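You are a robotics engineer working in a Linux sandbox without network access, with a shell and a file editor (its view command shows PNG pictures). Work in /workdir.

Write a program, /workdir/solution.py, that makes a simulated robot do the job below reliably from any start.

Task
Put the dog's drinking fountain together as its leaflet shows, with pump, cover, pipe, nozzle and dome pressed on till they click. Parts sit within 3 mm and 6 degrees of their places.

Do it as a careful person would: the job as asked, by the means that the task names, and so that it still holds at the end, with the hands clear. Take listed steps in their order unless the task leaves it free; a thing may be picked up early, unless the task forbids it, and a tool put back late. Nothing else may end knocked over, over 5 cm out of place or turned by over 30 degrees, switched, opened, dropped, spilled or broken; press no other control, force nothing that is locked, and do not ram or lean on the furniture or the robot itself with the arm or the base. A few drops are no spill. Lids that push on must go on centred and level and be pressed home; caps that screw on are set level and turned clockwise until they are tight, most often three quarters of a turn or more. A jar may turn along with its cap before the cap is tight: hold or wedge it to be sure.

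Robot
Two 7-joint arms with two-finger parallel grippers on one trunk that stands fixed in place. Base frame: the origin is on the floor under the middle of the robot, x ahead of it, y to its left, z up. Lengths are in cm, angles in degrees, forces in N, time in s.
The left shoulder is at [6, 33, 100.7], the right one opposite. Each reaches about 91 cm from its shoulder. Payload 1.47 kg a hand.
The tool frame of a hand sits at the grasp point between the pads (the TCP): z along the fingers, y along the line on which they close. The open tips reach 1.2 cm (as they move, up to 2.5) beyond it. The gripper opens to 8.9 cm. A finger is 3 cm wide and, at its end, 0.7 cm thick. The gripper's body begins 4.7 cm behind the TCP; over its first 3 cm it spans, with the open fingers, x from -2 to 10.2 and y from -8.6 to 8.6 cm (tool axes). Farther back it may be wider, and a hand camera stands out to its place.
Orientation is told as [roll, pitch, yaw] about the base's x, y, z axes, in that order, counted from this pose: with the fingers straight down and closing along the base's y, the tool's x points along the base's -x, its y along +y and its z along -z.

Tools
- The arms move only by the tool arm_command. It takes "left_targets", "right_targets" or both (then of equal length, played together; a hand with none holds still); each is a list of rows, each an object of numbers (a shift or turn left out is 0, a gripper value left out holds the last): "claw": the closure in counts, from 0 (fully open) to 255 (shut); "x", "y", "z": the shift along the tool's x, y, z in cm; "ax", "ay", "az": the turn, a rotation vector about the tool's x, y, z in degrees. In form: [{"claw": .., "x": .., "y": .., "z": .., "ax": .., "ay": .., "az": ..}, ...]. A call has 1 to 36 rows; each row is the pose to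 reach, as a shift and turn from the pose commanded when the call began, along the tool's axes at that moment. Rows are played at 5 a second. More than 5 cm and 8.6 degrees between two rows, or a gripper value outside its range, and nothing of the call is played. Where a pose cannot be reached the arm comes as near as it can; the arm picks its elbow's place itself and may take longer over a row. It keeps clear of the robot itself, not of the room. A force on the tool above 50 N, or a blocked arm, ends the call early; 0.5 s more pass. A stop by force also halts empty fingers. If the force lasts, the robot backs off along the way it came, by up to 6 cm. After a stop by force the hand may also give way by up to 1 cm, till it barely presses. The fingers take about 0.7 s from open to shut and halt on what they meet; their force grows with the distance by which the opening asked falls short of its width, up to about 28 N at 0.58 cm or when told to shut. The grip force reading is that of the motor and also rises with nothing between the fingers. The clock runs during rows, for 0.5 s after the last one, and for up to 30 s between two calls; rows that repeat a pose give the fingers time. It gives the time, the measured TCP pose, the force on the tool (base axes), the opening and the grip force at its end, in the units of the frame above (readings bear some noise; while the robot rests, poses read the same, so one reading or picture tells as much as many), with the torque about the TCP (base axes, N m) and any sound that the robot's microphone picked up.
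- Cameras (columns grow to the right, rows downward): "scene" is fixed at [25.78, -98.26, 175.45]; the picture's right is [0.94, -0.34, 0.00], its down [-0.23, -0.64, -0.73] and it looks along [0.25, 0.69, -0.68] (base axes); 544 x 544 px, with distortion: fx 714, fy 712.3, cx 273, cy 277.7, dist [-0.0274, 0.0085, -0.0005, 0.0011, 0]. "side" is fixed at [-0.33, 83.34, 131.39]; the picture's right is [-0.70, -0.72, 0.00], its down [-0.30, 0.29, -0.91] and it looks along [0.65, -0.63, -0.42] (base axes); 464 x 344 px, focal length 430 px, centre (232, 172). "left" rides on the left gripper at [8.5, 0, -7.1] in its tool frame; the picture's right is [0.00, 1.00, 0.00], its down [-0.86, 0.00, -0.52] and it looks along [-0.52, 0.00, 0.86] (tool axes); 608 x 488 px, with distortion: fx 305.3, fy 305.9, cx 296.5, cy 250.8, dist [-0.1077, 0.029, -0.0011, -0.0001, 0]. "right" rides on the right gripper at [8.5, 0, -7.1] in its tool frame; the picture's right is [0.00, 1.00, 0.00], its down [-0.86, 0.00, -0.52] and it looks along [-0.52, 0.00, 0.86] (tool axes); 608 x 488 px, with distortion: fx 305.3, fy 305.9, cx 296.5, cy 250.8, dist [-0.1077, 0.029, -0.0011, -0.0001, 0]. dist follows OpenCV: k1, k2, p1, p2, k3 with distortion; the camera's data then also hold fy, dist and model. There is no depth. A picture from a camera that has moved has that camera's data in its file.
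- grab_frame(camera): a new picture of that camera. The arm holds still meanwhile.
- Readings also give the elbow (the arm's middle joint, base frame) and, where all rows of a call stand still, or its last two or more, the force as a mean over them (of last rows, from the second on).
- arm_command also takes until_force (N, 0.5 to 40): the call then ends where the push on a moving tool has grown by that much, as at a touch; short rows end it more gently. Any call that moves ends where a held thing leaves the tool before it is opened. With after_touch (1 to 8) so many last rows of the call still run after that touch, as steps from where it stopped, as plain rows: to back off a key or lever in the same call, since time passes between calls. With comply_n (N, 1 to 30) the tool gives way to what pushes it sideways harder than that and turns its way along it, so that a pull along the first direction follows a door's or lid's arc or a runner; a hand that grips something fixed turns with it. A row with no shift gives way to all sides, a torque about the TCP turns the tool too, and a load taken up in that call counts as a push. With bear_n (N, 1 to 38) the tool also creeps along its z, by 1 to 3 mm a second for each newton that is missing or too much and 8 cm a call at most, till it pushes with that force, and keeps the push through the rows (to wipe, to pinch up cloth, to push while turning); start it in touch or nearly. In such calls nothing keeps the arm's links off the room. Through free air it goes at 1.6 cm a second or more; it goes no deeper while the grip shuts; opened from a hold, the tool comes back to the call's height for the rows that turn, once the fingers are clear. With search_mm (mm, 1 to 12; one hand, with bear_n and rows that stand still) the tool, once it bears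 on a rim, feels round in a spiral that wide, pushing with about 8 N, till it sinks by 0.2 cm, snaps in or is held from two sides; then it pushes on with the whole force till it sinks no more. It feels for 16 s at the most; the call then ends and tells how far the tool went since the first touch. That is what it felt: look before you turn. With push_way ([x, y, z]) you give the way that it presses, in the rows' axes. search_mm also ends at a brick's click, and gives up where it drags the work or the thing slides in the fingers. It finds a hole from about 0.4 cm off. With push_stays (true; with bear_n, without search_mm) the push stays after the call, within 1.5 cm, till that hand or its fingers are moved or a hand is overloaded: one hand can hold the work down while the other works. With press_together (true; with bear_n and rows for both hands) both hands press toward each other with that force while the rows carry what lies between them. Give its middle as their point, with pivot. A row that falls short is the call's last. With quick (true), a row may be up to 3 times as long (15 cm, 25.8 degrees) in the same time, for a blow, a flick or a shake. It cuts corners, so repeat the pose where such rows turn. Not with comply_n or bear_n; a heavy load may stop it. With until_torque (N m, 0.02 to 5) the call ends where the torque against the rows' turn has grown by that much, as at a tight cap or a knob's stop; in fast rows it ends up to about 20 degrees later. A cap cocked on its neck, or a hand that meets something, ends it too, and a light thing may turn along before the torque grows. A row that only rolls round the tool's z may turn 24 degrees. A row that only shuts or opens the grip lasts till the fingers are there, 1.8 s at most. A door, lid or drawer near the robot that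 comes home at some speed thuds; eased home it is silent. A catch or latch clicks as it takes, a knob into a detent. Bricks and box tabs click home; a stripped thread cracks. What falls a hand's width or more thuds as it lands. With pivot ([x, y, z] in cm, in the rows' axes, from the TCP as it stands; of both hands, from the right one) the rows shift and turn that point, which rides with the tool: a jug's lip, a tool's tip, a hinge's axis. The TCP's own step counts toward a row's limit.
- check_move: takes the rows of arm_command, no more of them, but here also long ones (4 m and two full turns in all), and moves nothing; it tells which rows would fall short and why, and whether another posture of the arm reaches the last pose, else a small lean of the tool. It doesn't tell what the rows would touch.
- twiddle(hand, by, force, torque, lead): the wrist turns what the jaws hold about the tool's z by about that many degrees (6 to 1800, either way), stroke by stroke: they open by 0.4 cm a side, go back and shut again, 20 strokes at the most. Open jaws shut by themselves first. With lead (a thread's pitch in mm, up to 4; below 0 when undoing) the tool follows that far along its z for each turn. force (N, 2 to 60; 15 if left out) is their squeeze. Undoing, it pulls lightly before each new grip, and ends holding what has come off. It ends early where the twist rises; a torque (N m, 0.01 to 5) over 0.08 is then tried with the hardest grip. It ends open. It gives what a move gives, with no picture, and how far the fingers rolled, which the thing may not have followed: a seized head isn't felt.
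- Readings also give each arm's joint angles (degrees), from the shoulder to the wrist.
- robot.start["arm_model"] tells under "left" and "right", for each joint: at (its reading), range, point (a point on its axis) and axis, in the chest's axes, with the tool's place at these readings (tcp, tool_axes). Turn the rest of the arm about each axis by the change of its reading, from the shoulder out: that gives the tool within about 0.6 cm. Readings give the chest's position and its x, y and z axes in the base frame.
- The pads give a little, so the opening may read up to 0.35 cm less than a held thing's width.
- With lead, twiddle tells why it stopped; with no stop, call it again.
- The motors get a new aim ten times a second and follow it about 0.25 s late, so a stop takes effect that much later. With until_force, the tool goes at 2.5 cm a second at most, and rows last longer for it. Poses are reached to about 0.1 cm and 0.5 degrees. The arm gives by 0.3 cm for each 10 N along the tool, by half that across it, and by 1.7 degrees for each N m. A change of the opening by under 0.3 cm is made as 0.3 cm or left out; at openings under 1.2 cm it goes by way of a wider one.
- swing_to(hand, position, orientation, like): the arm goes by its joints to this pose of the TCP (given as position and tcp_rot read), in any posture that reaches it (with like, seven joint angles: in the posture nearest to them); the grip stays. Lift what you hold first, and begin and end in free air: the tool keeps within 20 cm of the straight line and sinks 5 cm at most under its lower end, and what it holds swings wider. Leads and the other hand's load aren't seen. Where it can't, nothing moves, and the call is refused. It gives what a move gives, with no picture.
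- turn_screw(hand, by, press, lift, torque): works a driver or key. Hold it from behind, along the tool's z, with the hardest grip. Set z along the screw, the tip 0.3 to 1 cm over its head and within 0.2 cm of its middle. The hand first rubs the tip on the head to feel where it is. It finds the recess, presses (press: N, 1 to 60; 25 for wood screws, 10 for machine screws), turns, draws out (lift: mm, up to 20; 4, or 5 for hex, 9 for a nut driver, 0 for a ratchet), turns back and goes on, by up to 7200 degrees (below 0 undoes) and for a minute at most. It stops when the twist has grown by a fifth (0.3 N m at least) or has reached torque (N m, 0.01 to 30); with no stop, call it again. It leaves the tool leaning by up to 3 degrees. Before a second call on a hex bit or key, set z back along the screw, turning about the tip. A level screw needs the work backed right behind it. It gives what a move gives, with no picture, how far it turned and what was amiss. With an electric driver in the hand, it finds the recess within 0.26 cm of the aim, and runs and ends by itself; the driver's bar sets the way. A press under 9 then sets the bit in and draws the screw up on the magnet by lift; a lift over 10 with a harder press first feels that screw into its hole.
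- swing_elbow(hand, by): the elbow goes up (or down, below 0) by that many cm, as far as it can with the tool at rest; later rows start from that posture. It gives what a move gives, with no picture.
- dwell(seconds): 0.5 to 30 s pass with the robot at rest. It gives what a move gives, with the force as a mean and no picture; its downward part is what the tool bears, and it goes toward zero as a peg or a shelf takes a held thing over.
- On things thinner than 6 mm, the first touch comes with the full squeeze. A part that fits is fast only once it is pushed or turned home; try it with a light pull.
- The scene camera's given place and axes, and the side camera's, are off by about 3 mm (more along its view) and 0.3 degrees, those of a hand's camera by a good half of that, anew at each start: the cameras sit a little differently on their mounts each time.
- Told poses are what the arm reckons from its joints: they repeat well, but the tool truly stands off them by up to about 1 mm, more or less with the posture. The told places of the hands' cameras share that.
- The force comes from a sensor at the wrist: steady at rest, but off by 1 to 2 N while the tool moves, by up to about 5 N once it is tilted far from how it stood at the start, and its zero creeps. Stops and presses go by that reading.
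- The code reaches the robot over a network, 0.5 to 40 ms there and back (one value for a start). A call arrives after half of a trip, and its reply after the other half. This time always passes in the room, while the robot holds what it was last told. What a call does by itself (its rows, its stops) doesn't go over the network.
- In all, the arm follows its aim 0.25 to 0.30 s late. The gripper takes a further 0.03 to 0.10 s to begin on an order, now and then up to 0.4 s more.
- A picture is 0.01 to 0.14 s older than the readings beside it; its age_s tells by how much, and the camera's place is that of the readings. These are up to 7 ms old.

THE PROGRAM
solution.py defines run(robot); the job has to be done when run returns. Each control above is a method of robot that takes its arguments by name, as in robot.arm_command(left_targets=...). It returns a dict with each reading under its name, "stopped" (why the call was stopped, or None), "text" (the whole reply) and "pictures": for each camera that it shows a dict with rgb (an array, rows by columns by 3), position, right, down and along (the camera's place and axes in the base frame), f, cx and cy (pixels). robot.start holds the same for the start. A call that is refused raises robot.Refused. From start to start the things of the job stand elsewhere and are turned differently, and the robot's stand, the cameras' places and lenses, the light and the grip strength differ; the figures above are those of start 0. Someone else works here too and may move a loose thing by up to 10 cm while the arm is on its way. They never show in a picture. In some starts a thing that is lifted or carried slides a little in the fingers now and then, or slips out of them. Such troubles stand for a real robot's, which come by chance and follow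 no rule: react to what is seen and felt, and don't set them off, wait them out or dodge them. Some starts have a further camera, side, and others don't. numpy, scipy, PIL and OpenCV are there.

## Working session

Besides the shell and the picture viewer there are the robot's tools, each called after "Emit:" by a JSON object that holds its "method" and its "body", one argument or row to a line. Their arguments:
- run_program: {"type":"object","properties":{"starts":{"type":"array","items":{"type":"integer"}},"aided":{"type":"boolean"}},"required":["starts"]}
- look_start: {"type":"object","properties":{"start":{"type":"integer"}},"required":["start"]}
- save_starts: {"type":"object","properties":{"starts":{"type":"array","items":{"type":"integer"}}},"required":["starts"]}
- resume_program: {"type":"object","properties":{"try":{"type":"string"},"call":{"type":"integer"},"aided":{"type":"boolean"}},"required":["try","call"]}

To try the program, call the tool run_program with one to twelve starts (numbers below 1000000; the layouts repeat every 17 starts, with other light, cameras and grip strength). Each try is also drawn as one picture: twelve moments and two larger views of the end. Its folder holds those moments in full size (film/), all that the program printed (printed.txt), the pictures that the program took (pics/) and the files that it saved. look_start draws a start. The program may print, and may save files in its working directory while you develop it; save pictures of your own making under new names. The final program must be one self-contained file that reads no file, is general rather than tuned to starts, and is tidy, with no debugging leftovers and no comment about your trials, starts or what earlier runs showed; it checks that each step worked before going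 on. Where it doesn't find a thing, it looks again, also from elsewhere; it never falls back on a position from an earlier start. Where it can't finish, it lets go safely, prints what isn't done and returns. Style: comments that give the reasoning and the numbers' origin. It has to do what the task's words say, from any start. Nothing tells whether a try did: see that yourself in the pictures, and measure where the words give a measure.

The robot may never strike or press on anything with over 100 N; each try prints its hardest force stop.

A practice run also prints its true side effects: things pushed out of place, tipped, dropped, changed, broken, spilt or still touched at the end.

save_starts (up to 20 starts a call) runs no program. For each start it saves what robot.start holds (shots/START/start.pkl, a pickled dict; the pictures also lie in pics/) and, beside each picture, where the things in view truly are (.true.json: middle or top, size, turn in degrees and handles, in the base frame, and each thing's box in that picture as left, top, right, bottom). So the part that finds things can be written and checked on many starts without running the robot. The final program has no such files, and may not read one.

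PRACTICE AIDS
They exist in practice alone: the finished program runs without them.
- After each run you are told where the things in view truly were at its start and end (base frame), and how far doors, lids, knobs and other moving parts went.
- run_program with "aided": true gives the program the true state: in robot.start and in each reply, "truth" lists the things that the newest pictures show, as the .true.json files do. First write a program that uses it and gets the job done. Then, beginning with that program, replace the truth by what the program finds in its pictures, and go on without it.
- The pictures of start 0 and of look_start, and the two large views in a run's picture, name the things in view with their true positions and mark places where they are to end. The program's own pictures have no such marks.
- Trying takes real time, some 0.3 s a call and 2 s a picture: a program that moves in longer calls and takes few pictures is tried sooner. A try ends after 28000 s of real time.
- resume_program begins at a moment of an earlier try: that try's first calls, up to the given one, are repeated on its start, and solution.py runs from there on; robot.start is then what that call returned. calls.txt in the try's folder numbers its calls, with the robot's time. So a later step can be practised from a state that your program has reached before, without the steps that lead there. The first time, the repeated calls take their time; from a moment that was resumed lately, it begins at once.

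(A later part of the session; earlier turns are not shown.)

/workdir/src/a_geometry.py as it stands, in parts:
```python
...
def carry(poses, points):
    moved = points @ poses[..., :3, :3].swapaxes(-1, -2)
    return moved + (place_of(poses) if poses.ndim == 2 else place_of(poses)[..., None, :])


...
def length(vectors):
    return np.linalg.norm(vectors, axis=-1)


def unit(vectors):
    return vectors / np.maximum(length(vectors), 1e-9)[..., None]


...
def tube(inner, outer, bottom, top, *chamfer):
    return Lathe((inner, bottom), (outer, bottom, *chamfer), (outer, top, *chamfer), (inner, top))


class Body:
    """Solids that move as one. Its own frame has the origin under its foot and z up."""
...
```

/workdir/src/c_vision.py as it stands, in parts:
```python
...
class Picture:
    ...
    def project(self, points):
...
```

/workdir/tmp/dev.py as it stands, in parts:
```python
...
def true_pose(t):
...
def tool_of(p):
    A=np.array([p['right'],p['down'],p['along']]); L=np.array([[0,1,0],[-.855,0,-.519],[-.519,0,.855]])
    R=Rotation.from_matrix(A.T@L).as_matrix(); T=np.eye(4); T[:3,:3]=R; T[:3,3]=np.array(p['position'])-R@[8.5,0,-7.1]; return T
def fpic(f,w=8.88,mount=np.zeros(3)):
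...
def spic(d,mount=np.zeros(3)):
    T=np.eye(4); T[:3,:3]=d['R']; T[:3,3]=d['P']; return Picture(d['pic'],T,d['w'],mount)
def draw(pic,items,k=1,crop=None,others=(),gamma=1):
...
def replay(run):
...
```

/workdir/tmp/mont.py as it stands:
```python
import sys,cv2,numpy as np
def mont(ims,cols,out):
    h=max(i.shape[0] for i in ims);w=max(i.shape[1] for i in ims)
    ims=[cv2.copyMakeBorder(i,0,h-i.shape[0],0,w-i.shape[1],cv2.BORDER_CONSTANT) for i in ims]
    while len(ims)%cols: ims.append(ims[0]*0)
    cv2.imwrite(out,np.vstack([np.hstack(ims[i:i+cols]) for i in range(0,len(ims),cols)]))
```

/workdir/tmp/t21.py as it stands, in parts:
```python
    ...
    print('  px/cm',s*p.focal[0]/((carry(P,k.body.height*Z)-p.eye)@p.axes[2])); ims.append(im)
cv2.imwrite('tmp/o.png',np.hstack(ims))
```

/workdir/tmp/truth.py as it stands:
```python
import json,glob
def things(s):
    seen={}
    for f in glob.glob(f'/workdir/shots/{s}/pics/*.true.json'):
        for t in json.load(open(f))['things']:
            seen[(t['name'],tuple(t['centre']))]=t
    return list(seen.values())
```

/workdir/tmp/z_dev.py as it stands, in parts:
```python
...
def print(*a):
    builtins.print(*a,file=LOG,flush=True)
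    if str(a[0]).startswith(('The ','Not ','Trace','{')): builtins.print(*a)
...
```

View /workdir/runs/013_start3/film.png

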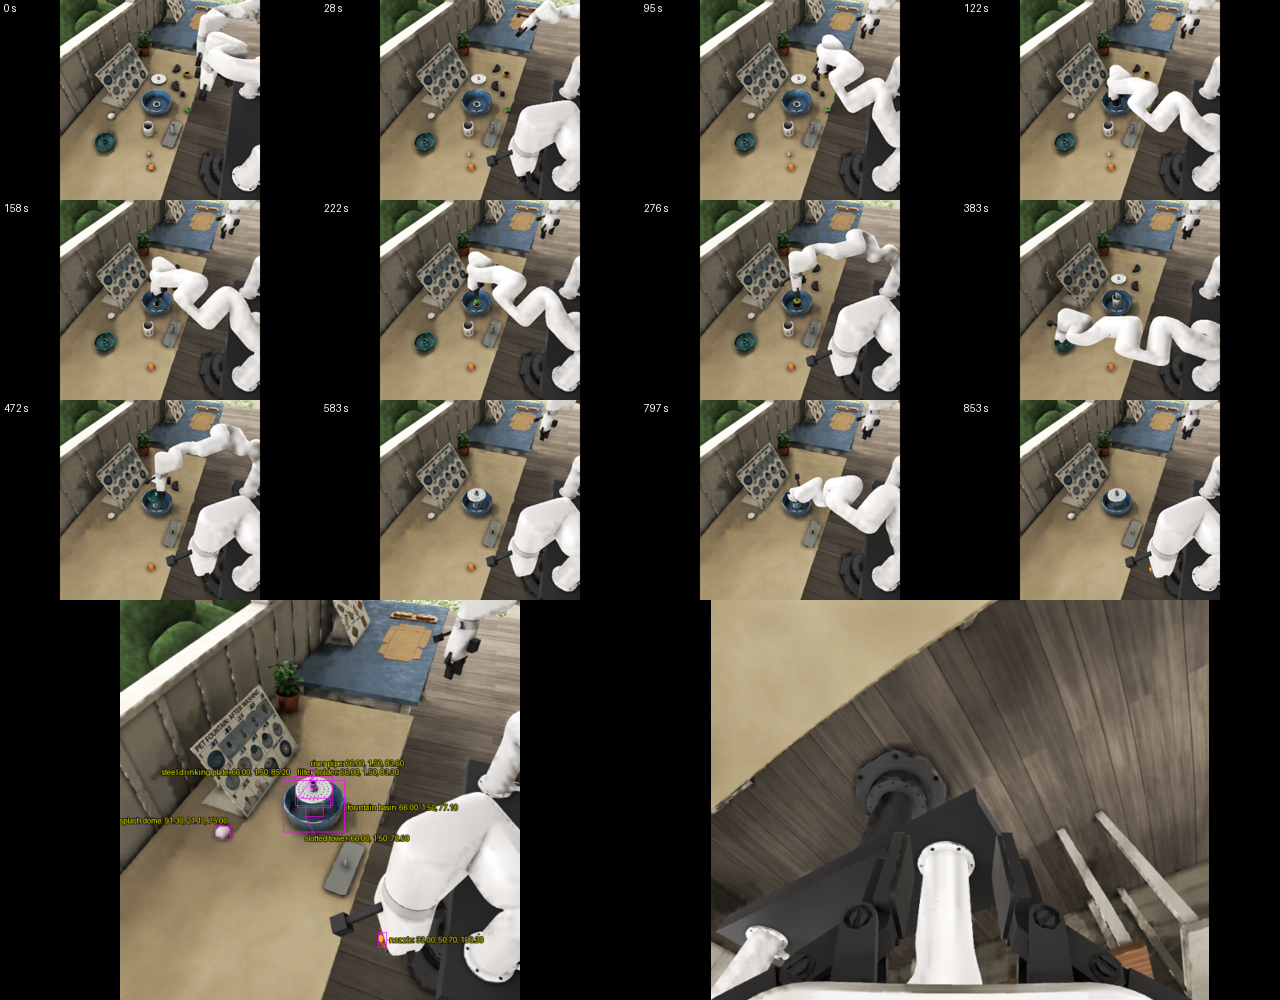

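```bash
cd /workdir; grep -c pop runs/01[23]*/log.txt; for r in 013_start0 013_start5 013_start8; do echo == $r; awk '/ROUTE foam/{f=1} f' runs/$r/log.txt | grep -v "search" | cut -c1-150 | head -42; done; echo; awk '/ROUTE foam/{f=1} /ROUTE riser/{f=0} f' runs/013_start3/log.txt | cut -c1-150
```

```text
runs/013_start0/log.txt:0
runs/013_start3/log.txt:1
runs/013_start5/log.txt:0
runs/013_start8/log.txt:0
== 013_start0
ROUTE foam sleeve right [ 71.9  -30.5   76.95] tilt30 az-0 -> seat
 pic20 right t223 [ 71.96 -30.54  86.67] tilt30 az-0 w8.88
  confirm foam sleeve True 0.72 [ 72.91 -30.56  75.75] lean0 e[ 0.01 -0.06  0.05] a0.0
   lower free=True off[-0.02 -0.06  0.1 ] q[  6.  34.  -4. 110.   2.   5.   2.]
 pic21 right t227 [ 71.78 -30.62  80.78] tilt30 az0 w6.69
  confirm foam sleeve True 0.67 [ 72.9  -30.47  75.75] lean0 e[-0.    0.03  0.05] a0.0
   lower free=True off[-0.04 -0.02 -0.02] q[  5.  40.  -2. 110.   2.   1.   1.]
   grip 4.7 -> 4.53 2.9N F[-0.4 -0.2  1.2]
 pic22 right t236 [71.19  9.18 84.89] tilt30 az30 w4.47
  hold 0.39 d[ 0.05 -0.08  0.03] r[-0.  0. -0.] e[-0.04  0.13  0.16] a0.8
  stack True 0.62 [76.07 11.99 77.18] e[-0.03 -0.11  0.08] a0.0 top e[-0.02 -0.11  0.05] a0.0
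   lower free=True off[-0.01 -0.02 -0.1 ] q[32. 65.  2. 50. -5. 35.  6.]
 pic23 right t241 [75.09 11.32 83.28] tilt30 az30 w4.47
  hold 0.41 d[-0.03 -0.04 -0.02] r[ 0. -0.  0.] e[-0.08  0.09  0.05] a1.1
  stack True 0.61 [76.07 12.   77.18] e[-0.03 -0.1   0.08] a0.0 top e[-0.02 -0.1   0.05] a0.0
   sink free=False off[ 0.01 -0.01  3.53]
     nudge [75.09 11.32 81.9 ] F[-0.1  0.4  3.1]
     nudge [74.91 11.37 81.63] F[-1.   1.5  3.4]
     nudge [74.95 11.39 81.48] F[-1.2  1.5  2.9]
     nudge [74.81 11.35 81.15] F[-2.   2.9  2.4]
     nudge [74.8  11.36 80.85] F[-1.3  2.4  2.2]
     nudge [74.73 11.19 80.59] F[-0.3  0.6  0.7]
     nudge [74.57 11.18 80.19] F[-0.4  0.2  0.4]
     nudge [74.61 11.18 80.12] F[1.1 0.5 3. ]
     nudge [74.62 11.18 80.11] F[-1.  -0.4  5.7]
     nudge [74.61 11.18 80.1 ] F[1.2 1.2 5.3]
     nudge [74.61 11.18 80.1 ] F[0.5 1.  6.3]
     nudge [74.61 11.19 80.12] F[-0.2 -0.1  1.7]
   lower free=True off[ 0.05 -0.02  0.04] q[18. 50. -2. 69.  1. 45.  2.]
   sink free=True off[-0.02  0.01  0.04]
  FEEL -2.06 clicked=[False, False] t278
The foam sleeve: its top is -2.1 cm off.
 pic24 left t282 [69.23 11.95 87.6 ] tilt39 az0 w8.79
ROUTE foam sleeve left [71.38  9.12 78.81] tilt10 az30 -> seat
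 pic25 left t285 [71.41  9.04 86.8 ] tilt10 az30 w8.79
  confirm foam sleeve True 0.68 [71.03  8.73 76.35] lean0 e[ 0.13 -0.07  0.05] a180.0
   lower free=True off[-0.04 -0.04 -0.08] q[ 33.  52. -16.  69.   6.  54.  50.]
 pic26 left t289 [71.44  8.95 81.02] tilt10 az30 w6.69
  confirm foam sleeve True 0.53 [71.01  8.76 76.35] lean0 e[ 0.11 -0.04  0.05] a180.0
   lower free=True off[0.02 0.06 0.07] q[ 34.  54. -18.  70.   9.  52.  48.]
 pic27 left t295 [72.11 12.97 86.28] tilt10 az-15 w4.68
  hold 0.39 d[-0.03 -0.   -0.02] r[-0.  0. -0.] e[-0.01  0.02  0.03] a179.9
== 013_start5
ROUTE foam sleeve right [ 51.54 -30.88  76.83] tilt10 az-0 -> seat
 pic21 right t252 [ 51.56 -30.88  87.52] tilt10 az-0 w8.83
  confirm foam sleeve True 0.69 [ 51.86 -30.87  75.77] lean0 e[ 0.06 -0.07  0.07] a0.0
   lower free=True off[0.03 0.04 0.01] q[  0.   8.   3. 140.  -3.  21.   5.]
 pic22 right t257 [ 51.51 -30.83  80.53] tilt10 az0 w6.63
  confirm foam sleeve True 0.66 [ 51.91 -30.91  75.77] lean0 e[ 0.11 -0.11  0.07] a0.0
   lower free=True off[ 0.03 -0.03  0.06] q[ -0.  15.   2. 141.  -3.  14.   5.]
 pic23 right t266 [64.05  6.66 97.48] tilt10 az30 w4.71
  hold 0.39 d[0.01 0.   0.01] r[0. 0. 0.] e[ 0.08 -0.05  0.03] a0.4
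  stack True 0.64 [68.52  9.19 77.2 ] e[ 0.02 -0.01  0.1 ] a0.0 top e[ 0.02 -0.01  0.07] a0.0
   lower free=True off[-0.02  0.07 -0.03] q[ 29.  62.  12.  47. -13.  62.   9.]
 pic24 right t272 [68.16  9.07 83.28] tilt10 az30 w4.71
  hold 0.41 d[0.01 0.01 0.  ] r[-0. -0. -0.] e[ 0.12 -0.05  0.04] a0.3
  stack True 0.64 [68.54  9.2  77.2 ] e[0.04 0.   0.1 ] a0.0 top e[0.04 0.   0.07] a0.0
  !! t275 right heard=None stopped=stopped in row 6 (right hand): the held thing left the tool; the commanded pose is now the measured one [68.18  8.9
  !! MOVE right 1 from [68.2   9.03 82.51] tilt10 az30 [ 29.   63.7  12.4  45.3 -12.9  62.2   8.8] to [68.19  9.02 78.42] tilt10 az30 at [68.18  8.99 
The foam sleeve: stopped in row 6 (right hand): the held thing left the tool; the commanded pose is now the measured one.
 pic25 left t289 [61.16  8.96 96.95] tilt39 az-0 w8.87
  !! t295 right heard=thud, thud stopped=None [ 32.01 -49.93 107.95] tilt0 az-30 w8.83
 pic26 right t298 [ 44.86 -30.97  90.9 ] tilt39 az-0 w8.83
 pic27 left t304 [46.81 50.17 91.78] tilt39 az0 w8.87
 pic28 left t306 [64.96 49.8  88.41] tilt39 az-0 w8.87
 pic29 left t310 [46.79 30.04 87.61] tilt39 az0 w8.87
 pic30 left t313 [64.89 30.05 87.27] tilt39 az-0 w8.87
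 pic31 left t316 [46.88 10.   87.26] tilt39 az-0 w8.87
 pic32 right t324 [ 46.93 -10.05  89.73] tilt39 az-0 w8.83
 pic33 right t326 [ 64.91 -10.02  87.96] tilt39 az0 w8.83
 pic34 right t329 [ 64.72 -29.9   87.48] tilt39 az-0 w8.83
 pic35 right t332 [ 46.78 -50.01  87.23] tilt39 az-0 w8.83
 pic36 right t334 [ 64.95 -49.95  87.07] tilt39 az-0 w8.83
The foam sleeve: it is nowhere to be seen.
 pic37 right t336 [ 57.78 -49.92  87.3 ] tilt39 az-0 w8.83
 pic38 left t343 [46.8  50.05 91.81] tilt39 az0 w8.87
 pic39 left t345 [64.89 49.98 88.53] tilt39 az0 w8.87
 pic40 left t348 [46.73 30.1  87.45] tilt39 az-0 w8.87
 pic41 left t351 [64.88 29.97 87.31] tilt39 az-0 w8.87
 pic42 left t354 [46.86  9.93 87.26] tilt39 az0 w8.87
 pic43 left t356 [64.9   9.89 87.15] tilt39 az-0 w8.87
 pic44 right t365 [ 46.7  -10.01  89.57] tilt39 az0 w8.83
 pic45 right t368 [ 64.9  -10.02  87.93] tilt39 az0 w8.83
 pic46 right t371 [ 46.71 -30.02  87.34] tilt39 az0 w8.83
 pic47 right t373 [ 64.93 -30.09  87.21] tilt39 az-0 w8.83
== 013_start8
ROUTE foam sleeve right [ 62.34 -45.69  76.78] tilt0 az-15 -> seat
 pic20 right t249 [ 62.38 -45.61  87.45] tilt0 az-15 w8.88
  confirm foam sleeve True 0.65 [ 62.34 -45.8   75.87] lean0 e[-0.06  0.    0.17] a0.0
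   lower free=True off[-0.02 -0.02 -0.04] q[ -8.  32.  -5. 102.   4.  47.  -0.]
 pic21 right t254 [ 62.32 -45.82  80.43] tilt0 az-15 w6.69
  confirm foam sleeve True 0.60 [ 62.42 -45.75  75.87] lean0 e[0.02 0.05 0.17] a0.0
   lower free=True off[-0.04  0.06 -0.06] q[ -8.  36.  -5. 102.   4.  42.  -0.]
 pic22 right t262 [62.   -4.05 84.91] tilt0 az30 w4.56
  hold 0.42 d[-0.61 -0.02  0.55] r[ 0.04 -1.4   0.  ] e[-0.59 -0.22 -0.42] a2.1
  stack True 0.50 [66.02 -1.69 77.3 ] e[-0.08  0.11  0.2 ] a0.0 top e[-0.08  0.11  0.17] a0.0
   lower free=True off[-0.03 -0.03  0.07] q[22. 50.  9. 65. -8. 64.  1.]
 pic23 right t265 [66.45 -1.48 83.98] tilt1 az30 w4.56
  hold 0.49 d[-0.    0.05 -0.  ] r[-0. -0. -0.] e[-0.59 -0.27 -0.35] a2.0
  stack True 0.55 [66.03 -1.7  77.3 ] e[-0.07  0.1   0.2 ] a0.0 top e[-0.07  0.11  0.17] a0.0
   sink free=False off[ 0.04 -0.    2.86]
     nudge [66.41 -1.48 81.46] F[ 1.  -1.3  1.3]
     nudge [66.38 -1.52 81.42] F[ 1.2 -1.3  5. ]
     nudge [66.37 -1.52 81.42] F[ 1.1 -1.3  6.5]
     nudge [66.3  -1.56 81.34] F[ 0.5 -1.   0.6]
   lower free=False off[0.09 0.02 0.69] q[22. 50.  9. 64. -8. 67.  1.]
  FEEL 2.79 clicked=[False, False] t280
The foam sleeve: its top is +2.8 cm off.
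 pic24 right t285 [58.85 -1.67 87.84] tilt39 az0 w8.79
 pic25 left t295 [46.87 50.   91.88] tilt39 az0 w8.79
 pic26 left t298 [64.83 50.02 88.71] tilt39 az-0 w8.79
 pic27 left t302 [46.91 29.87 87.41] tilt39 az-0 w8.79
 pic28 left t305 [64.85 30.02 87.41] tilt39 az-0 w8.79
 pic29 left t308 [46.82 10.05 87.41] tilt39 az-0 w8.79
The foam sleeve: there is no way to bring it to its place.
The foam sleeve: there is no way to bring it to its place.
Not done: the foam sleeve could not be fitted.
{'arm_command': 762.0, 'grab_frame': 35.6, 'check_move': 6.2} real 909 cpu 66 mounts [array([-0.13, -0.31,  0.13]), array([-0.13,  0.08,  0.15])] leve

ROUTE foam sleeve right [ 54.59 -37.38  76.76] tilt0 az0 -> seat
 pic20 right t239 [ 54.62 -37.36  86.24] tilt0 az-0 w8.88
  confirm foam sleeve True 0.67 [ 54.53 -37.35  75.85] lean0 e[ 0.13 -0.05  0.15] a0.0
   lower free=True off[-0.01 -0.07 -0.  ] q[ 30.  21. -36. 124.  19.  40. -19.]
 pic21 right t244 [ 54.52 -37.42  80.45] tilt0 az0 w6.68
  confirm foam sleeve True 0.64 [ 54.54 -37.33  75.85] lean0 e[ 0.14 -0.03  0.15] a0.0
   lower free=True off[ 0.03 -0.02  0.01] q[ 29.  27. -34. 124.  25.  37. -22.]
  !! t248 right heard=None stopped=stopped in row 1 (right hand): the held thing left the tool; the commanded pose is now the measured one [ 54.53 -37
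   grip 4.7 -> 4.72 2.4N F[-0.2 -0.5  0. ]
 pic22 right t253 [62.2  -0.77 99.31] tilt0 az30 w4.68
  hold 0.40 d[0.04 0.1  0.03] r[-0.  0.  0.] e[ 0.09 -0.14  0.07] a0.3
  stack True 0.64 [66.28  1.51 77.28] e[0.18 0.01 0.18] a0.0 top e[0.18 0.01 0.15] a0.0
   lower free=True off[0.07 0.03 0.06] q[ 40.  57. -21.  56.  18.  70.  -8.]
 pic23 right t259 [66.26  1.61 83.26] tilt0 az30 w4.68
  hold 0.39 d[0.   0.06 0.  ] r[ 0.  0. -0.] e[ 0.18 -0.1   0.12] a0.3
  stack True 0.61 [66.21  1.49 77.28] e[ 0.11 -0.01  0.18] a0.0 top e[ 0.12 -0.01  0.15] a0.0
   sink free=False off[-0.01 -0.05  3.37]
     nudge [66.07  1.46 81.32] F[ 2.3 -0.8  0.5]
     nudge [66.08  1.46 81.01] F[ 3.1 -0.1  0.6]
     nudge [66.08  1.45 80.83] F[4.  0.4 1.5]
     nudge [66.07  1.45 80.55] F[3.8 0.5 1.7]
     nudge [66.1   1.45 80.25] F[4.1 0.4 1.5]
     nudge [66.07  1.43 80.01] F[3.9 1.4 1.9]
     nudge [66.07  1.44 79.8 ] F[4.1 1.6 1.9]
     nudge [66.08  1.44 79.54] F[4.  1.6 2.1]
     nudge [66.06  1.44 79.27] F[4.  1.5 2.1]
     nudge [65.97  1.41 78.81] F[2.3 1.  0.7]
     nudge [66.02  1.4  78.65] F[1.5 0.9 2.8]
     nudge [66.    1.4  78.46] F[3.6 2.2 1.4]
     nudge [65.98  1.42 78.24] F[2.6 1.1 3.9]
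     nudge [65.99  1.43 78.24] F[ 0.7 -0.4  0.8]
   lower free=True off[ 0.04 -0.03 -0.09] q[ 42.  50. -19.  69.  18.  56.  -9.]
   sink free=False off[0.07 0.08 1.95]
     nudge [66.87  1.87 81.58] F[-1.1 -0.4  4.9]
     nudge [66.77  1.76 81.58] F[-1.1 -0.3  2.2]
  FEEL -0.09 clicked=[False, False] t285
```

```bash
cd /workdir; grep -h -B3 -A2 "heard=snap" runs/013*/log.txt | grep -v "^--" | cut -c1-100 | head -70; ls runs/004* runs/005* | head -40
```

```text
     nudge [76.51 12.04 80.76] F[0.1 0.4 8.7]
     nudge [76.5  12.04 80.75] F[ 0.   0.5 13. ]
     nudge [76.44 12.07 80.74] F[-0.3  0.6 17. ]
  !! t127 left heard=snap stopped=None [76.48 12.05 80.65] tilt18 az-15 w1.47
     nudge [76.48 12.05 80.65] F[ 1.5 -0.3 19.3]
     nudge [76.48 12.04 80.64] F[ 0.   0.3 -0.1]
     nudge [76.55 11.95 83.26] F[ 0.2  0.5 12.2]
     nudge [76.55 11.95 83.25] F[-0.1  0.7 16.4]
     nudge [76.43 11.98 83.23] F[ 0.4  0.1 20. ]
  !! t211 left heard=snap stopped=None [76.53 11.99 83.16] tilt18 az-15 w0.0
     nudge [76.53 11.99 83.16] F[ 3.2 -0.6 22. ]
     nudge [76.59 12.   83.18] F[-0.2 -0.7  1.6]
     nudge [66.09  1.48 80.51] F[-1.3  0.9 16.6]
     nudge [66.07  1.51 80.51] F[ 0.   0.  20.4]
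     nudge [66.03  1.52 80.49] F[-0.7  0.4 24.7]
  !! t137 left heard=snap stopped=None [66.08  1.5  80.4 ] tilt2 az-30 w1.48
     nudge [66.08  1.5  80.4 ] F[ 1.5 -0.7 28.7]
     nudge [66.12  1.51 80.39] F[-1.6  0.9  2.3]
   sink free=False off[-0.02  0.04  0.69]
     nudge [66.07  1.58 83.02] F[-0.2  0.7  5.3]
     nudge [66.06  1.57 83.01] F[-0.2  0.8 10.5]
  !! t228 left heard=snap stopped=None [66.03  1.58 82.92] tilt1 az-30 w0.0
     nudge [66.03  1.58 82.92] F[ 1.1  0.5 13.8]
     nudge [66.05  1.59 82.92] F[0.1 0.1 1.5]
     nudge [66.47  1.18 90.5 ] F[-0.3  0.6  8.1]
     nudge [66.39  1.23 90.47] F[-0.2  0.4 12. ]
     nudge [66.36  1.2  90.44] F[-0.7  0.4 17.6]
  !! t329 left heard=snap stopped=None [66.38  1.19 90.37] tilt10 az-30 w0.0
     nudge [66.38  1.19 90.37] F[ 3.1 -1.5 20.7]
  !! t330 left heard=pop stopped=None [66.39  1.23 90.49] tilt8 az-30 w0.0
     nudge [68.49  9.16 80.5 ] F[-0.2  0.2 15.5]
     nudge [68.47  9.16 80.49] F[-0.2  0.  20.9]
     nudge [68.43  9.16 80.47] F[ 0.2  0.7 26. ]
  !! t155 left heard=snap stopped=None [68.48  9.17 80.37] tilt2 az-15 w1.44
     nudge [68.48  9.17 80.37] F[ 2.4 -0.4 29.7]
     nudge [68.52  9.18 80.36] F[-0.5  0.4  2.2]
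     nudge [68.41  9.2  82.99] F[ 0.5  0.3 10.3]
     nudge [68.42  9.19 82.98] F[-0.6  0.6 15.3]
     nudge [68.39  9.19 82.97] F[ 0.1  0.2 20.5]
  !! t240 left heard=snap stopped=None [68.38  9.26 82.89] tilt2 az-15 w0.0
     nudge [68.38  9.26 82.89] F[ 2.1  0.5 24. ]
     nudge [68.34  9.26 82.9 ] F[0.1 0.5 0.5]
     nudge [66.05 -1.71 80.47] F[ 0.1 -1.2 10.9]
     nudge [66.04 -1.72 80.46] F[ 0.  -0.4 15.3]
     nudge [66.02 -1.72 80.46] F[-0.9 -1.1 20.6]
  !! t137 right heard=snap stopped=None [66.01 -1.76 80.39] tilt2 az30 w1.4
     nudge [66.01 -1.76 80.39] F[ 1.1 -0.1 22.8]
     nudge [65.91 -1.78 80.38] F[ 0.3 -0.1  1. ]
     nudge [65.95 -1.73 82.99] F[-0.1  0.7  9.7]
     nudge [65.93 -1.74 82.98] F[ 0.2  1.  13.6]
     nudge [65.92 -1.71 82.97] F[-0.2  0.  19.6]
  !! t240 right heard=snap stopped=None [65.97 -1.72 82.87] tilt2 az30 w0.0
     nudge [65.97 -1.72 82.87] F[ 1.4  0.2 22.4]
     nudge [66.02 -1.7  82.89] F[0.  0.  2.1]
runs/004_start0:
calls.txt
film
film.png
pics
printed.txt
solution.py

runs/005_start0:
calls.txt
film
film.png
pics
printed.txt
solution.py
```

```bash
cd /workdir; cat > tmp/t23.py <<'E'
from dev import *
ims=[]
for run,ns in (('013_start0',(21,22,23,24)),('013_start8',(21,22,23,24)),('013_start5',(22,23,24,25))):
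    get=replay(run)
    for n in ns:
        p,sc,load,tr=get(n)
        t=[t for t in tr if t['name']=='foam sleeve']
        c=np.array(t[0]['centre']) if t else sc.stack[-1].middle
        print(run,n,t and {k:t[0][k] for k in t[0] if k in('centre','size','tilt','yaw')})
        ims.append(draw(p,[],2,(c,160)))
cv2.imwrite('tmp/o.png',np.vstack([np.hstack(ims[i:i+4]) for i in range(0,12,4)]))
E
PYTHONPATH=tmp python3 tmp/t23.py; grep -n -i -A12 "foam" runs/007_start8/printed.txt | cut -c1-170 | head -50
```

```text
107:===== foam sleeve
108-right -> [ 62.4 -45.8  92. ] at [62.44, -45.77, 91.9] [0.2, 0.0, 167.5] F [-0.3, 0.6, 0.1] T [-0.06, -0.04, 0.0] w 6.64 0.0 q [-3.7, 23.5, -10.8, 94.4, 4.6, 62.6, -3.
109-right -> [ 62.4  -45.8   81.71] at [62.49, -45.73, 81.85] [0.2, 0.1, 167.5] F [0.3, 0.0, 0.0] T [0.0, 0.03, 0.0] w 6.64 0.1 q [-4.3, 30.9, -9.6, 100.7, 6.3, 48.8, -4.
110-right -> [ 62.4  -45.8   77.71] at [62.3, -45.74, 77.72] [0.2, 0.1, 167.5] F [0.2, 0.2, 0.2] T [-0.02, 0.02, 0.0] w 6.64 0.2 q [-4.8, 34.8, -9.0, 102.0, 7.1, 43.7, -4
111-right grip 125.8522727272727 at [62.38, -45.78, 77.71] [0.2, 0.1, 167.5] F [-0.3, 0.3, 2.7] T [-0.03, 0.0, 0.01] w 4.56 2.7 q [-4.8, 34.9, -8.9, 101.8, 7.2, 43.7, -4.
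112-right -> [ 62.4 -45.8  97. ] at [62.34, -45.94, 96.94] [0.2, 0.1, 167.5] F [-0.3, -0.6, 0.4] T [0.09, -0.05, 0.0] w 4.51 1.5 q [-4.2, 21.2, -10.5, 89.4, 3.8, 69.7, -2
113-right -> [66.27 -1.8  93.71] at [66.46, -1.8, 93.88] [-0.3, 0.0, -153.1] F [0.2, 0.1, 0.1] T [-0.01, 0.02, 0.0] w 4.51 1.8 q [24.3, 48.4, 5.9, 50.7, -4.1, 81.0, 2.0] 
114-right -> [66.27 -1.8  85.21] at [66.3, -1.84, 85.42] [-0.3, 0.2, -153.1] F [0.3, 0.2, 1.0] T [-0.01, 0.01, 0.0] w 4.51 1.7 q [23.9, 49.3, 5.8, 63.1, -4.4, 67.7, 2.4] 
115-right -> [66.27 -1.8  83.21] at [66.2, -1.68, 83.04] [-0.3, 0.0, -153.1] F [0.0, -0.4, -0.1] T [0.06, -0.01, -0.01] w 4.51 2.0 q [24.0, 50.7, 5.7, 64.5, -4.6, 65.0, 2
116-off [-2.81827615e-02  2.39415031e-03  3.71000000e+00]
117-right -> [66.27 -1.8  76.71] at [66.23, -1.72, 82.76] [-0.2, 0.1, -153.1] F [-0.3, -0.2, 0.0] T [0.03, -0.05, -0.01] w 5.01 16.3 q [24.0, 50.8, 5.7, 64.8, -4.6, 64.5,
118-   touch foot=79.05 z [66.23, -1.72, 82.76] F [-0.3, -0.2, 0.0] w 5.01 stopped in row 3 (right hand): the force on the tool changed by as much as was asked; the comma
119-   foot=78.83 z [66.25, -1.71, 82.54] F [-0.2, -0.1, 0.3] w 5.07  []
--
145:{'name': 'foam sleeve', 'centre': [66.3, -1.7, 77.3], 'size': [5.2, 5.2, 3.4], 'yaw': -164.0, 'tilt': 0, 'foot_top_z': [75.6, 79.0]} {'name': 'fountain basin', 'centr
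146-right -> [66.19 -1.72 97.  ] at [66.19, -1.68, 96.8] [-0.3, 0.1, -153.1] F [-0.1, 0.9, 0.5] T [-0.14, -0.02, -0.01] w 6.41 0.1 q [24.8, 48.9, 5.9, 45.0, -4.2, 86.1, 2
147:{'name': 'foam sleeve', 'centre': [66.3, -1.7, 77.3], 'size': [5.2, 5.2, 3.4], 'yaw': -164.0, 'tilt': 0, 'foot_top_z': [75.6, 79.0]}
148-right -> [ 48. -30. 102.] at [48.1, -30.07, 101.95] [-0.1, 0.0, -179.9] F [-0.3, 0.1, 0.1] T [0.0, -0.04, -0.01] w 6.41 0.1 q [8.3, -10.8, -4.0, 119.7, -0.7, 71.0, 4.
149-===== riser pipe
150-left -> [52.  24.9 92. ] at [51.95, 24.91, 92.07] [0.0, 10.1, 170.0] F [0.1, -0.2, -0.2] T [0.02, 0.01, -0.01] w 3.44 0.0 q [-3.5, -4.1, 13.3, 132.5, 1.5, 41.3, -1.1]
151-left -> [52.   24.9  87.45] at [52.01, 24.9, 87.39] [0.1, 10.1, 170.0] F [0.1, -0.4, -0.3] T [0.05, 0.01, 0.01] w 3.44 0.2 q [-3.4, 1.0, 13.4, 135.6, -0.3, 33.3, 0.2]
152-left -> [52.   24.9  83.45] at [51.93, 24.92, 83.43] [0.1, 10.1, 170.1] F [-0.4, -0.4, -0.2] T [0.05, -0.04, 0.01] w 3.44 0.1 q [-3.1, 6.0, 12.9, 137.6, -2.7, 26.4, 2
153-left grip 255 at [52.03, 24.86, 83.44] [0.1, 10.1, 170.0] F [-0.3, -0.4, 0.0] T [0.05, -0.04, 0.01] w 1.79 27.9 q [-3.1, 6.2, 12.9, 137.4, -2.8, 26.4, 2.1] t 173.3 No
154-left -> [52.  24.9 97. ] at [51.94, 24.95, 97.01] [0.1, 10.1, 170.0] F [-0.1, -0.4, -0.4] T [0.06, -0.01, 0.01] w 1.79 28.4 q [-3.1, -7.8, 12.6, 127.7, 2.4, 49.8, -1.
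155-left -> [66.31 -1.85 98.64] at [66.43, -1.82, 98.52] [0.1, 9.9, 150.3] F [-0.4, 0.1, -0.4] T [-0.02, -0.05, 0.0] w 1.79 28.4 q [19.0, 41.7, 19.5, 59.0, -14.0, 71.5, 6
156-left -> [66.31 -1.85 91.64] at [66.29, -1.86, 91.68] [0.1, 9.9, 150.3] F [-0.7, -0.4, -0.4] T [0.05, -0.1, 0.01] w 1.79 27.7 q [18.0, 42.2, 18.8, 69.4, -14.6, 60.5, 7
157-left -> [66.31 -1.85 89.64] at [66.3, -1.88, 89.66] [0.2, 9.9, 150.3] F [-0.5, -0.3, -0.2] T [0.05, -0.07, 0.01] w 1.79 27.7 q [17.9, 43.1, 18.5, 71.2, -14.9, 57.9, 7
158-off [ 0.0145073  -0.04784912  8.64      ]
159-left -> [66.31 -1.85 81.64] at [66.35, -1.84, 88.85] [0.1, 9.9, 150.3] F [0.0, -0.3, -0.7] T [0.09, -0.04, 0.01] w 1.79 27.5 q [18.0, 43.5, 18.3, 71.9, -15.0, 56.8, 7Traceback (most recent call last):
  File "/workdir/tmp/t23.py", line 1, in <module>
    from dev import *
  File "/workdir/tmp/dev.py", line 2, in <module>
    import sys,glob,pickle,json,cv2,numpy as np
ModuleNotFoundError: No module named 'cv2'
```

View /workdir/tmp/o.png

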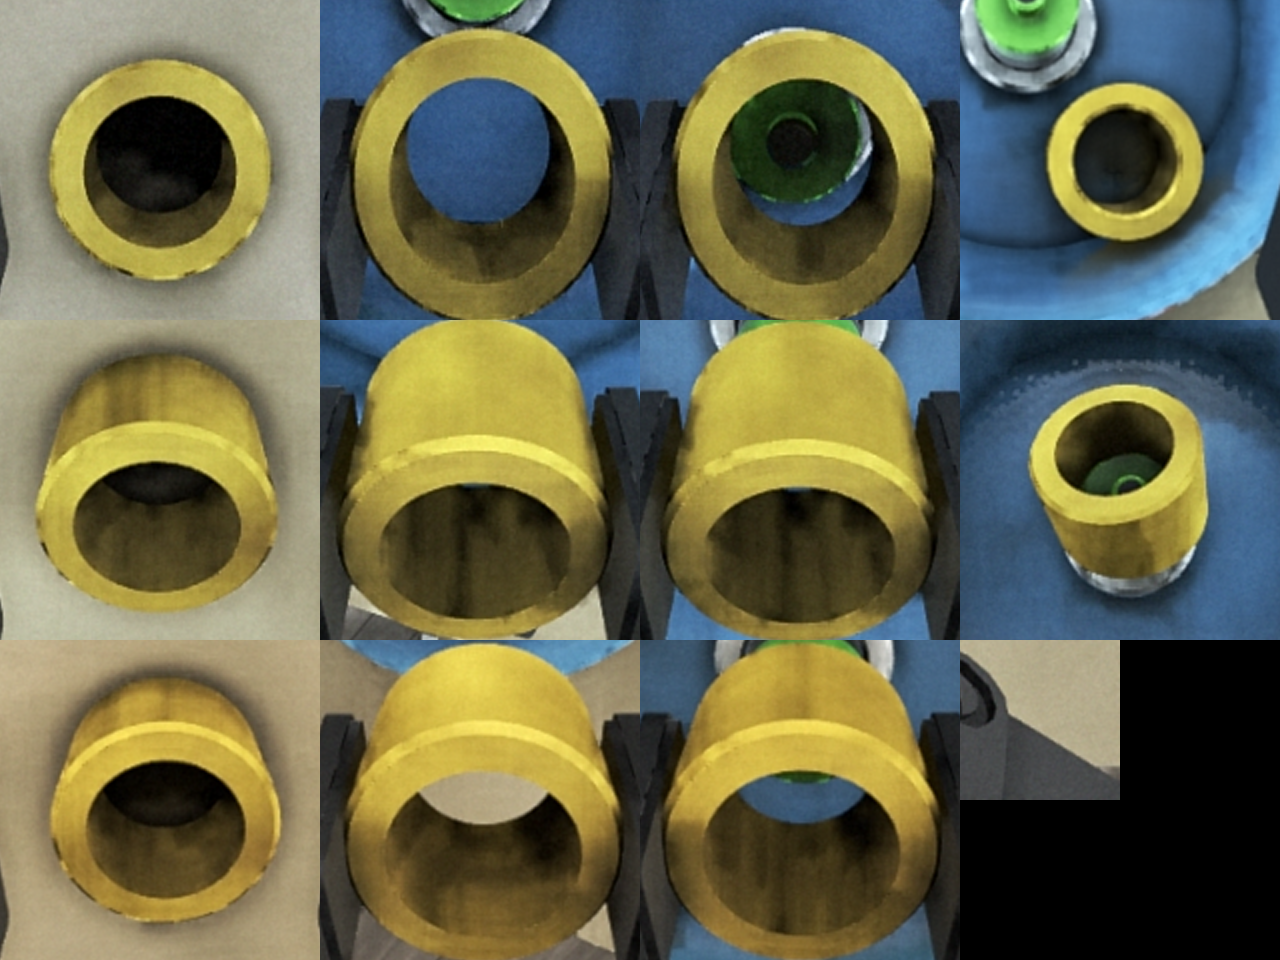

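```bash
cd /workdir; grep "MOVE" runs/013_start5/log.txt | cut -c1-900; grep -n "left the" runs/013_start*/calls.txt runs/012*/calls.txt | cut -c1-250; tail -5 runs/013_start3/calls.txt; cat > tmp/t24.py <<'E'
from dev import *
ims=[]
for run,ns in (('013_start3',(48,49,50,51,53,54,56,61)),):
    get=replay(run)
    for n in ns:
        p,sc,load,tr=get(n)
        t=[t for t in tr if t['name']=='nozzle']
        c=np.array(t[0]['centre']) if t else sc.stack[-1].middle
        print(run,n,t and {k:t[0][k] for k in t[0] if k in('centre','size','tilt','yaw')})
        ims.append(draw(p,[],3 if n not in(48,53) else 5,(c,160)))
cv2.imwrite('tmp/o.png',np.vstack([np.hstack(ims[i:i+4]) for i in range(0,8,4)]))
E
python3 tmp/t24.py
```

```text
  !! MOVE right 1 from [68.2   9.03 82.51] tilt10 az30 [ 29.   63.7  12.4  45.3 -12.9  62.2   8.8] to [68.19  9.02 78.42] tilt10 az30 at [68.18  8.99 80.93] tilt10 az30 [ 28.9  64.5  12.2  46.7 -13.1  60.1   9. ] t: 275.2 | right joints allow a turn about the tool's z of: [180.0, -190.0] | stopped in row 6 (right hand): the held thing left the tool; the commanded pose is now the measured one
637 845.8 s arm_command
638 846.5 s arm_command
639 847.3 s arm_command
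640 848.1 s arm_command
641 853.2 s arm_command
013_start3 48 {'centre': [53.5, 44.4, 75.3], 'size': [2.6, 2.6, 3.2], 'yaw': 18.0, 'tilt': 90}
013_start3 49 {'centre': [53.5, 44.4, 75.3], 'size': [2.6, 2.6, 3.2], 'yaw': 18.0, 'tilt': 90}
013_start3 50 {'centre': [64.0, 3.8, 94.3], 'size': [2.6, 2.6, 3.2], 'yaw': 135.0, 'tilt': 4}
013_start3 51 {'centre': [66.0, 1.4, 90.6], 'size': [2.6, 2.6, 3.2], 'yaw': 135.0, 'tilt': 4}
013_start3 53 {'centre': [60.5, 19.4, 75.3], 'size': [2.6, 2.6, 3.2], 'yaw': 150.0, 'tilt': 90}
013_start3 54 {'centre': [60.5, 19.4, 75.3], 'size': [2.6, 2.6, 3.2], 'yaw': 150.0, 'tilt': 90}
013_start3 56 {'centre': [65.9, 1.5, 90.5], 'size': [2.6, 2.6, 3.2], 'yaw': 123.0, 'tilt': 1}
013_start3 61 {'centre': [66.0, 1.6, 90.5], 'size': [2.6, 2.6, 3.2], 'yaw': 99.0, 'tilt': 2}
```

View /workdir/tmp/o.png

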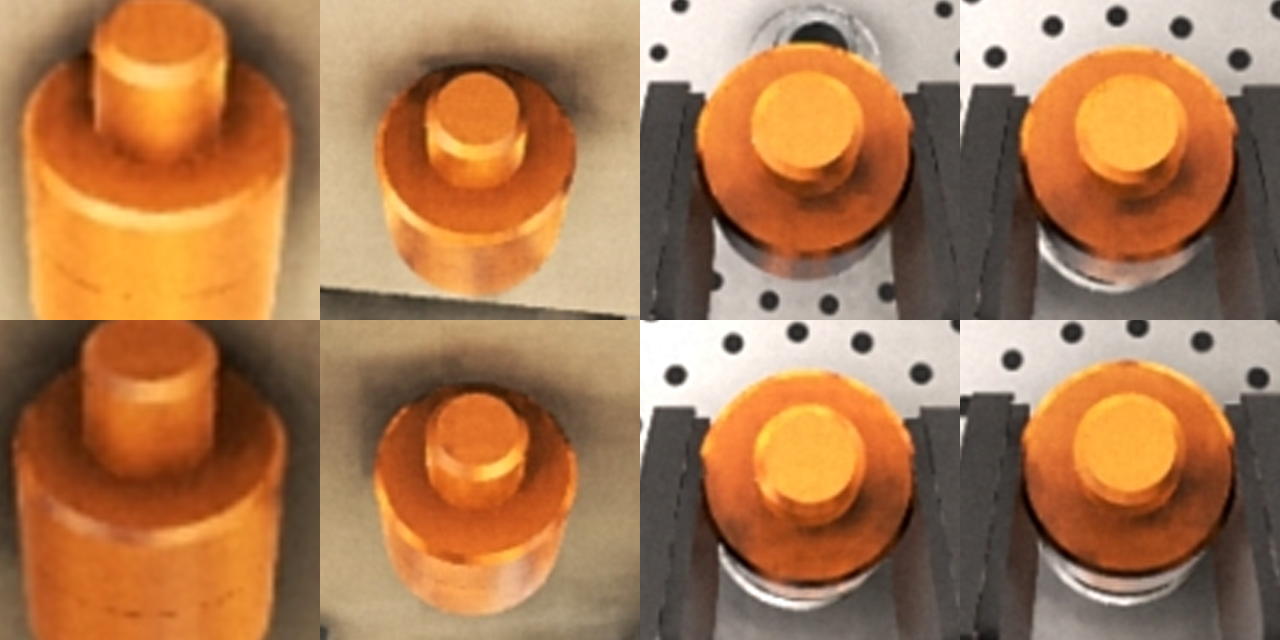

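```bash
cd /workdir; cat > tmp/t24.py <<'E'
from dev import *
ims=[]
get=replay('013_start3')
p,sc,load,tr=get(48)
t=[t for t in tr if t['name']=='nozzle'][0]; P=true_pose(t)
rings=Body(*[tube(1.29,1.3,z,z+0.001) for z in (0.0,0.5,1.0,1.5,2.07)])
im=draw(p,[],5,None)
for z in (0,0.5,1.0,1.5,2.07):
    pts=carry(P,np.array([[1.3*np.cos(a),1.3*np.sin(a),z] for a in np.radians(np.arange(150,211,15))]))
    for u,v in p.project(pts): cv2.circle(im,(int((u+.5)*5),int((v+.5)*5)),1,(255,0,0),-1)
u,v=((p.project(np.array(t['centre']))+.5)*5).astype(int)
ims.append(im[v-160:v+240,u-160:u+160])
best=[]
for f in sorted(glob.glob('runs/010_start*/shots.pkl')):
    for d in pickle.load(open(f,'rb')):
        try: tr=d['truth']
        except Exception as e: print(type(d),d if isinstance(d,str) else d.keys()); break
        for t in tr:
            if t['name']=='nozzle':
                c=np.array(t['centre']); ax=true_pose(t)[:3,2]; e=np.array(d['pic']['position'])
                best.append((unit(e-c)@ax,length(e-c),f,d,c))
best.sort(key=lambda b:b[0]/b[1])
for b in best[:3]:
    print(b[:3]); ims.append(draw(spic(b[3]),[],7,(b[4],200),gamma=.7)[:,40:360])
cv2.imwrite('tmp/o.png',np.hstack(ims))
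E
python3 tmp/t24.py
```

```text
(np.float64(-0.8431410720004033), np.float64(28.742940002720673), 'runs/010_start5/shots.pkl')
(np.float64(-0.6956511414980054), np.float64(30.568948297250934), 'runs/010_start1/shots.pkl')
(np.float64(-0.8174122550002993), np.float64(36.81976778851274), 'runs/010_start11/shots.pkl')
```

View /workdir/tmp/o.png

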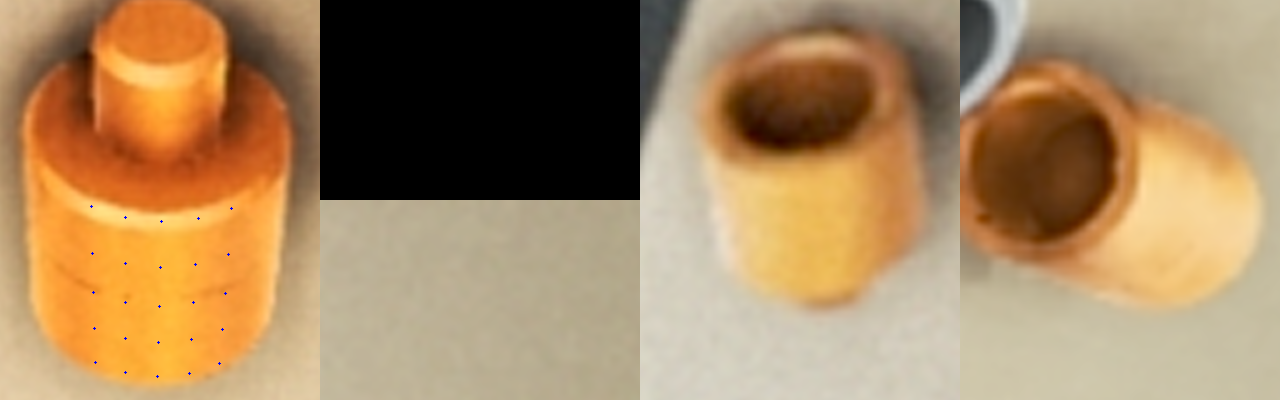

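```bash
cd /workdir; cat tmp/sub.py; awk '$2>224 && $2<241 || $2>572 && $2<592' runs/013_start3/calls.txt; head -3 runs/013_start3/calls.txt; grep -n "FEEL" runs/013_start3/log.txt
```

```text
def sub(f,a,b,n=1):
    f=f if '/' in f else __import__('glob').glob(f'/workdir/src/{f}_*.py')[0]
    s=open(f).read(); assert s.count(a)>=1,(f,a); assert n==0 or s.count(a)==1,('many',f,a); open(f,'w').write(s.replace(a,b))
def cut(f,a,b,new):
    "replace from a up to (not including) b"
    f=f if '/' in f else __import__('glob').glob(f'/workdir/src/{f}_*.py')[0]
    s=open(f).read(); i=s.index(a); j=s.index(b,i) if b else len(s); open(f,'w').write(s[:i]+new+s[j:])
133 225.2 s arm_command
134 226.0 s arm_command
135 226.8 s arm_command
136 227.5 s arm_command
137 228.3 s arm_command
138 229.2 s arm_command
139 234.9 s arm_command
140 235.7 s arm_command
141 235.8 s check_move
142 239.4 s arm_command
143 239.4 s grab_frame
144 240.7 s arm_command
384 572.1 s arm_command
385 572.9 s arm_command
386 573.6 s arm_command
387 574.4 s arm_command
388 575.2 s arm_command
389 583.2 s arm_command
390 584.0 s arm_command
391 584.0 s check_move
392 584.9 s arm_command
393 586.3 s arm_command
394 590.5 s arm_command
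395 590.5 s grab_frame
1 5.2 s arm_command
2 8.1 s arm_command
3 13.2 s arm_command
28:  FEEL 0.15 clicked=[False, False] t89
59:  FEEL -0.05 clicked=[True, False] t139
84:  FEEL -0.02 clicked=[False, False] t180
112:  FEEL -0.03 clicked=[True, False] t229
148:  FEEL -0.09 clicked=[False, False] t285
178:  FEEL 0.02 clicked=[True, False] t330
201:  FEEL -0.05 clicked=[False, False] t371
228:  FEEL -0.09 clicked=[False, False] t420
251:  FEEL -0.11 clicked=[False, False] t472
274:  FEEL 0.00 clicked=[False, False] t526
297:  FEEL -0.03 clicked=[False, False] t575
```

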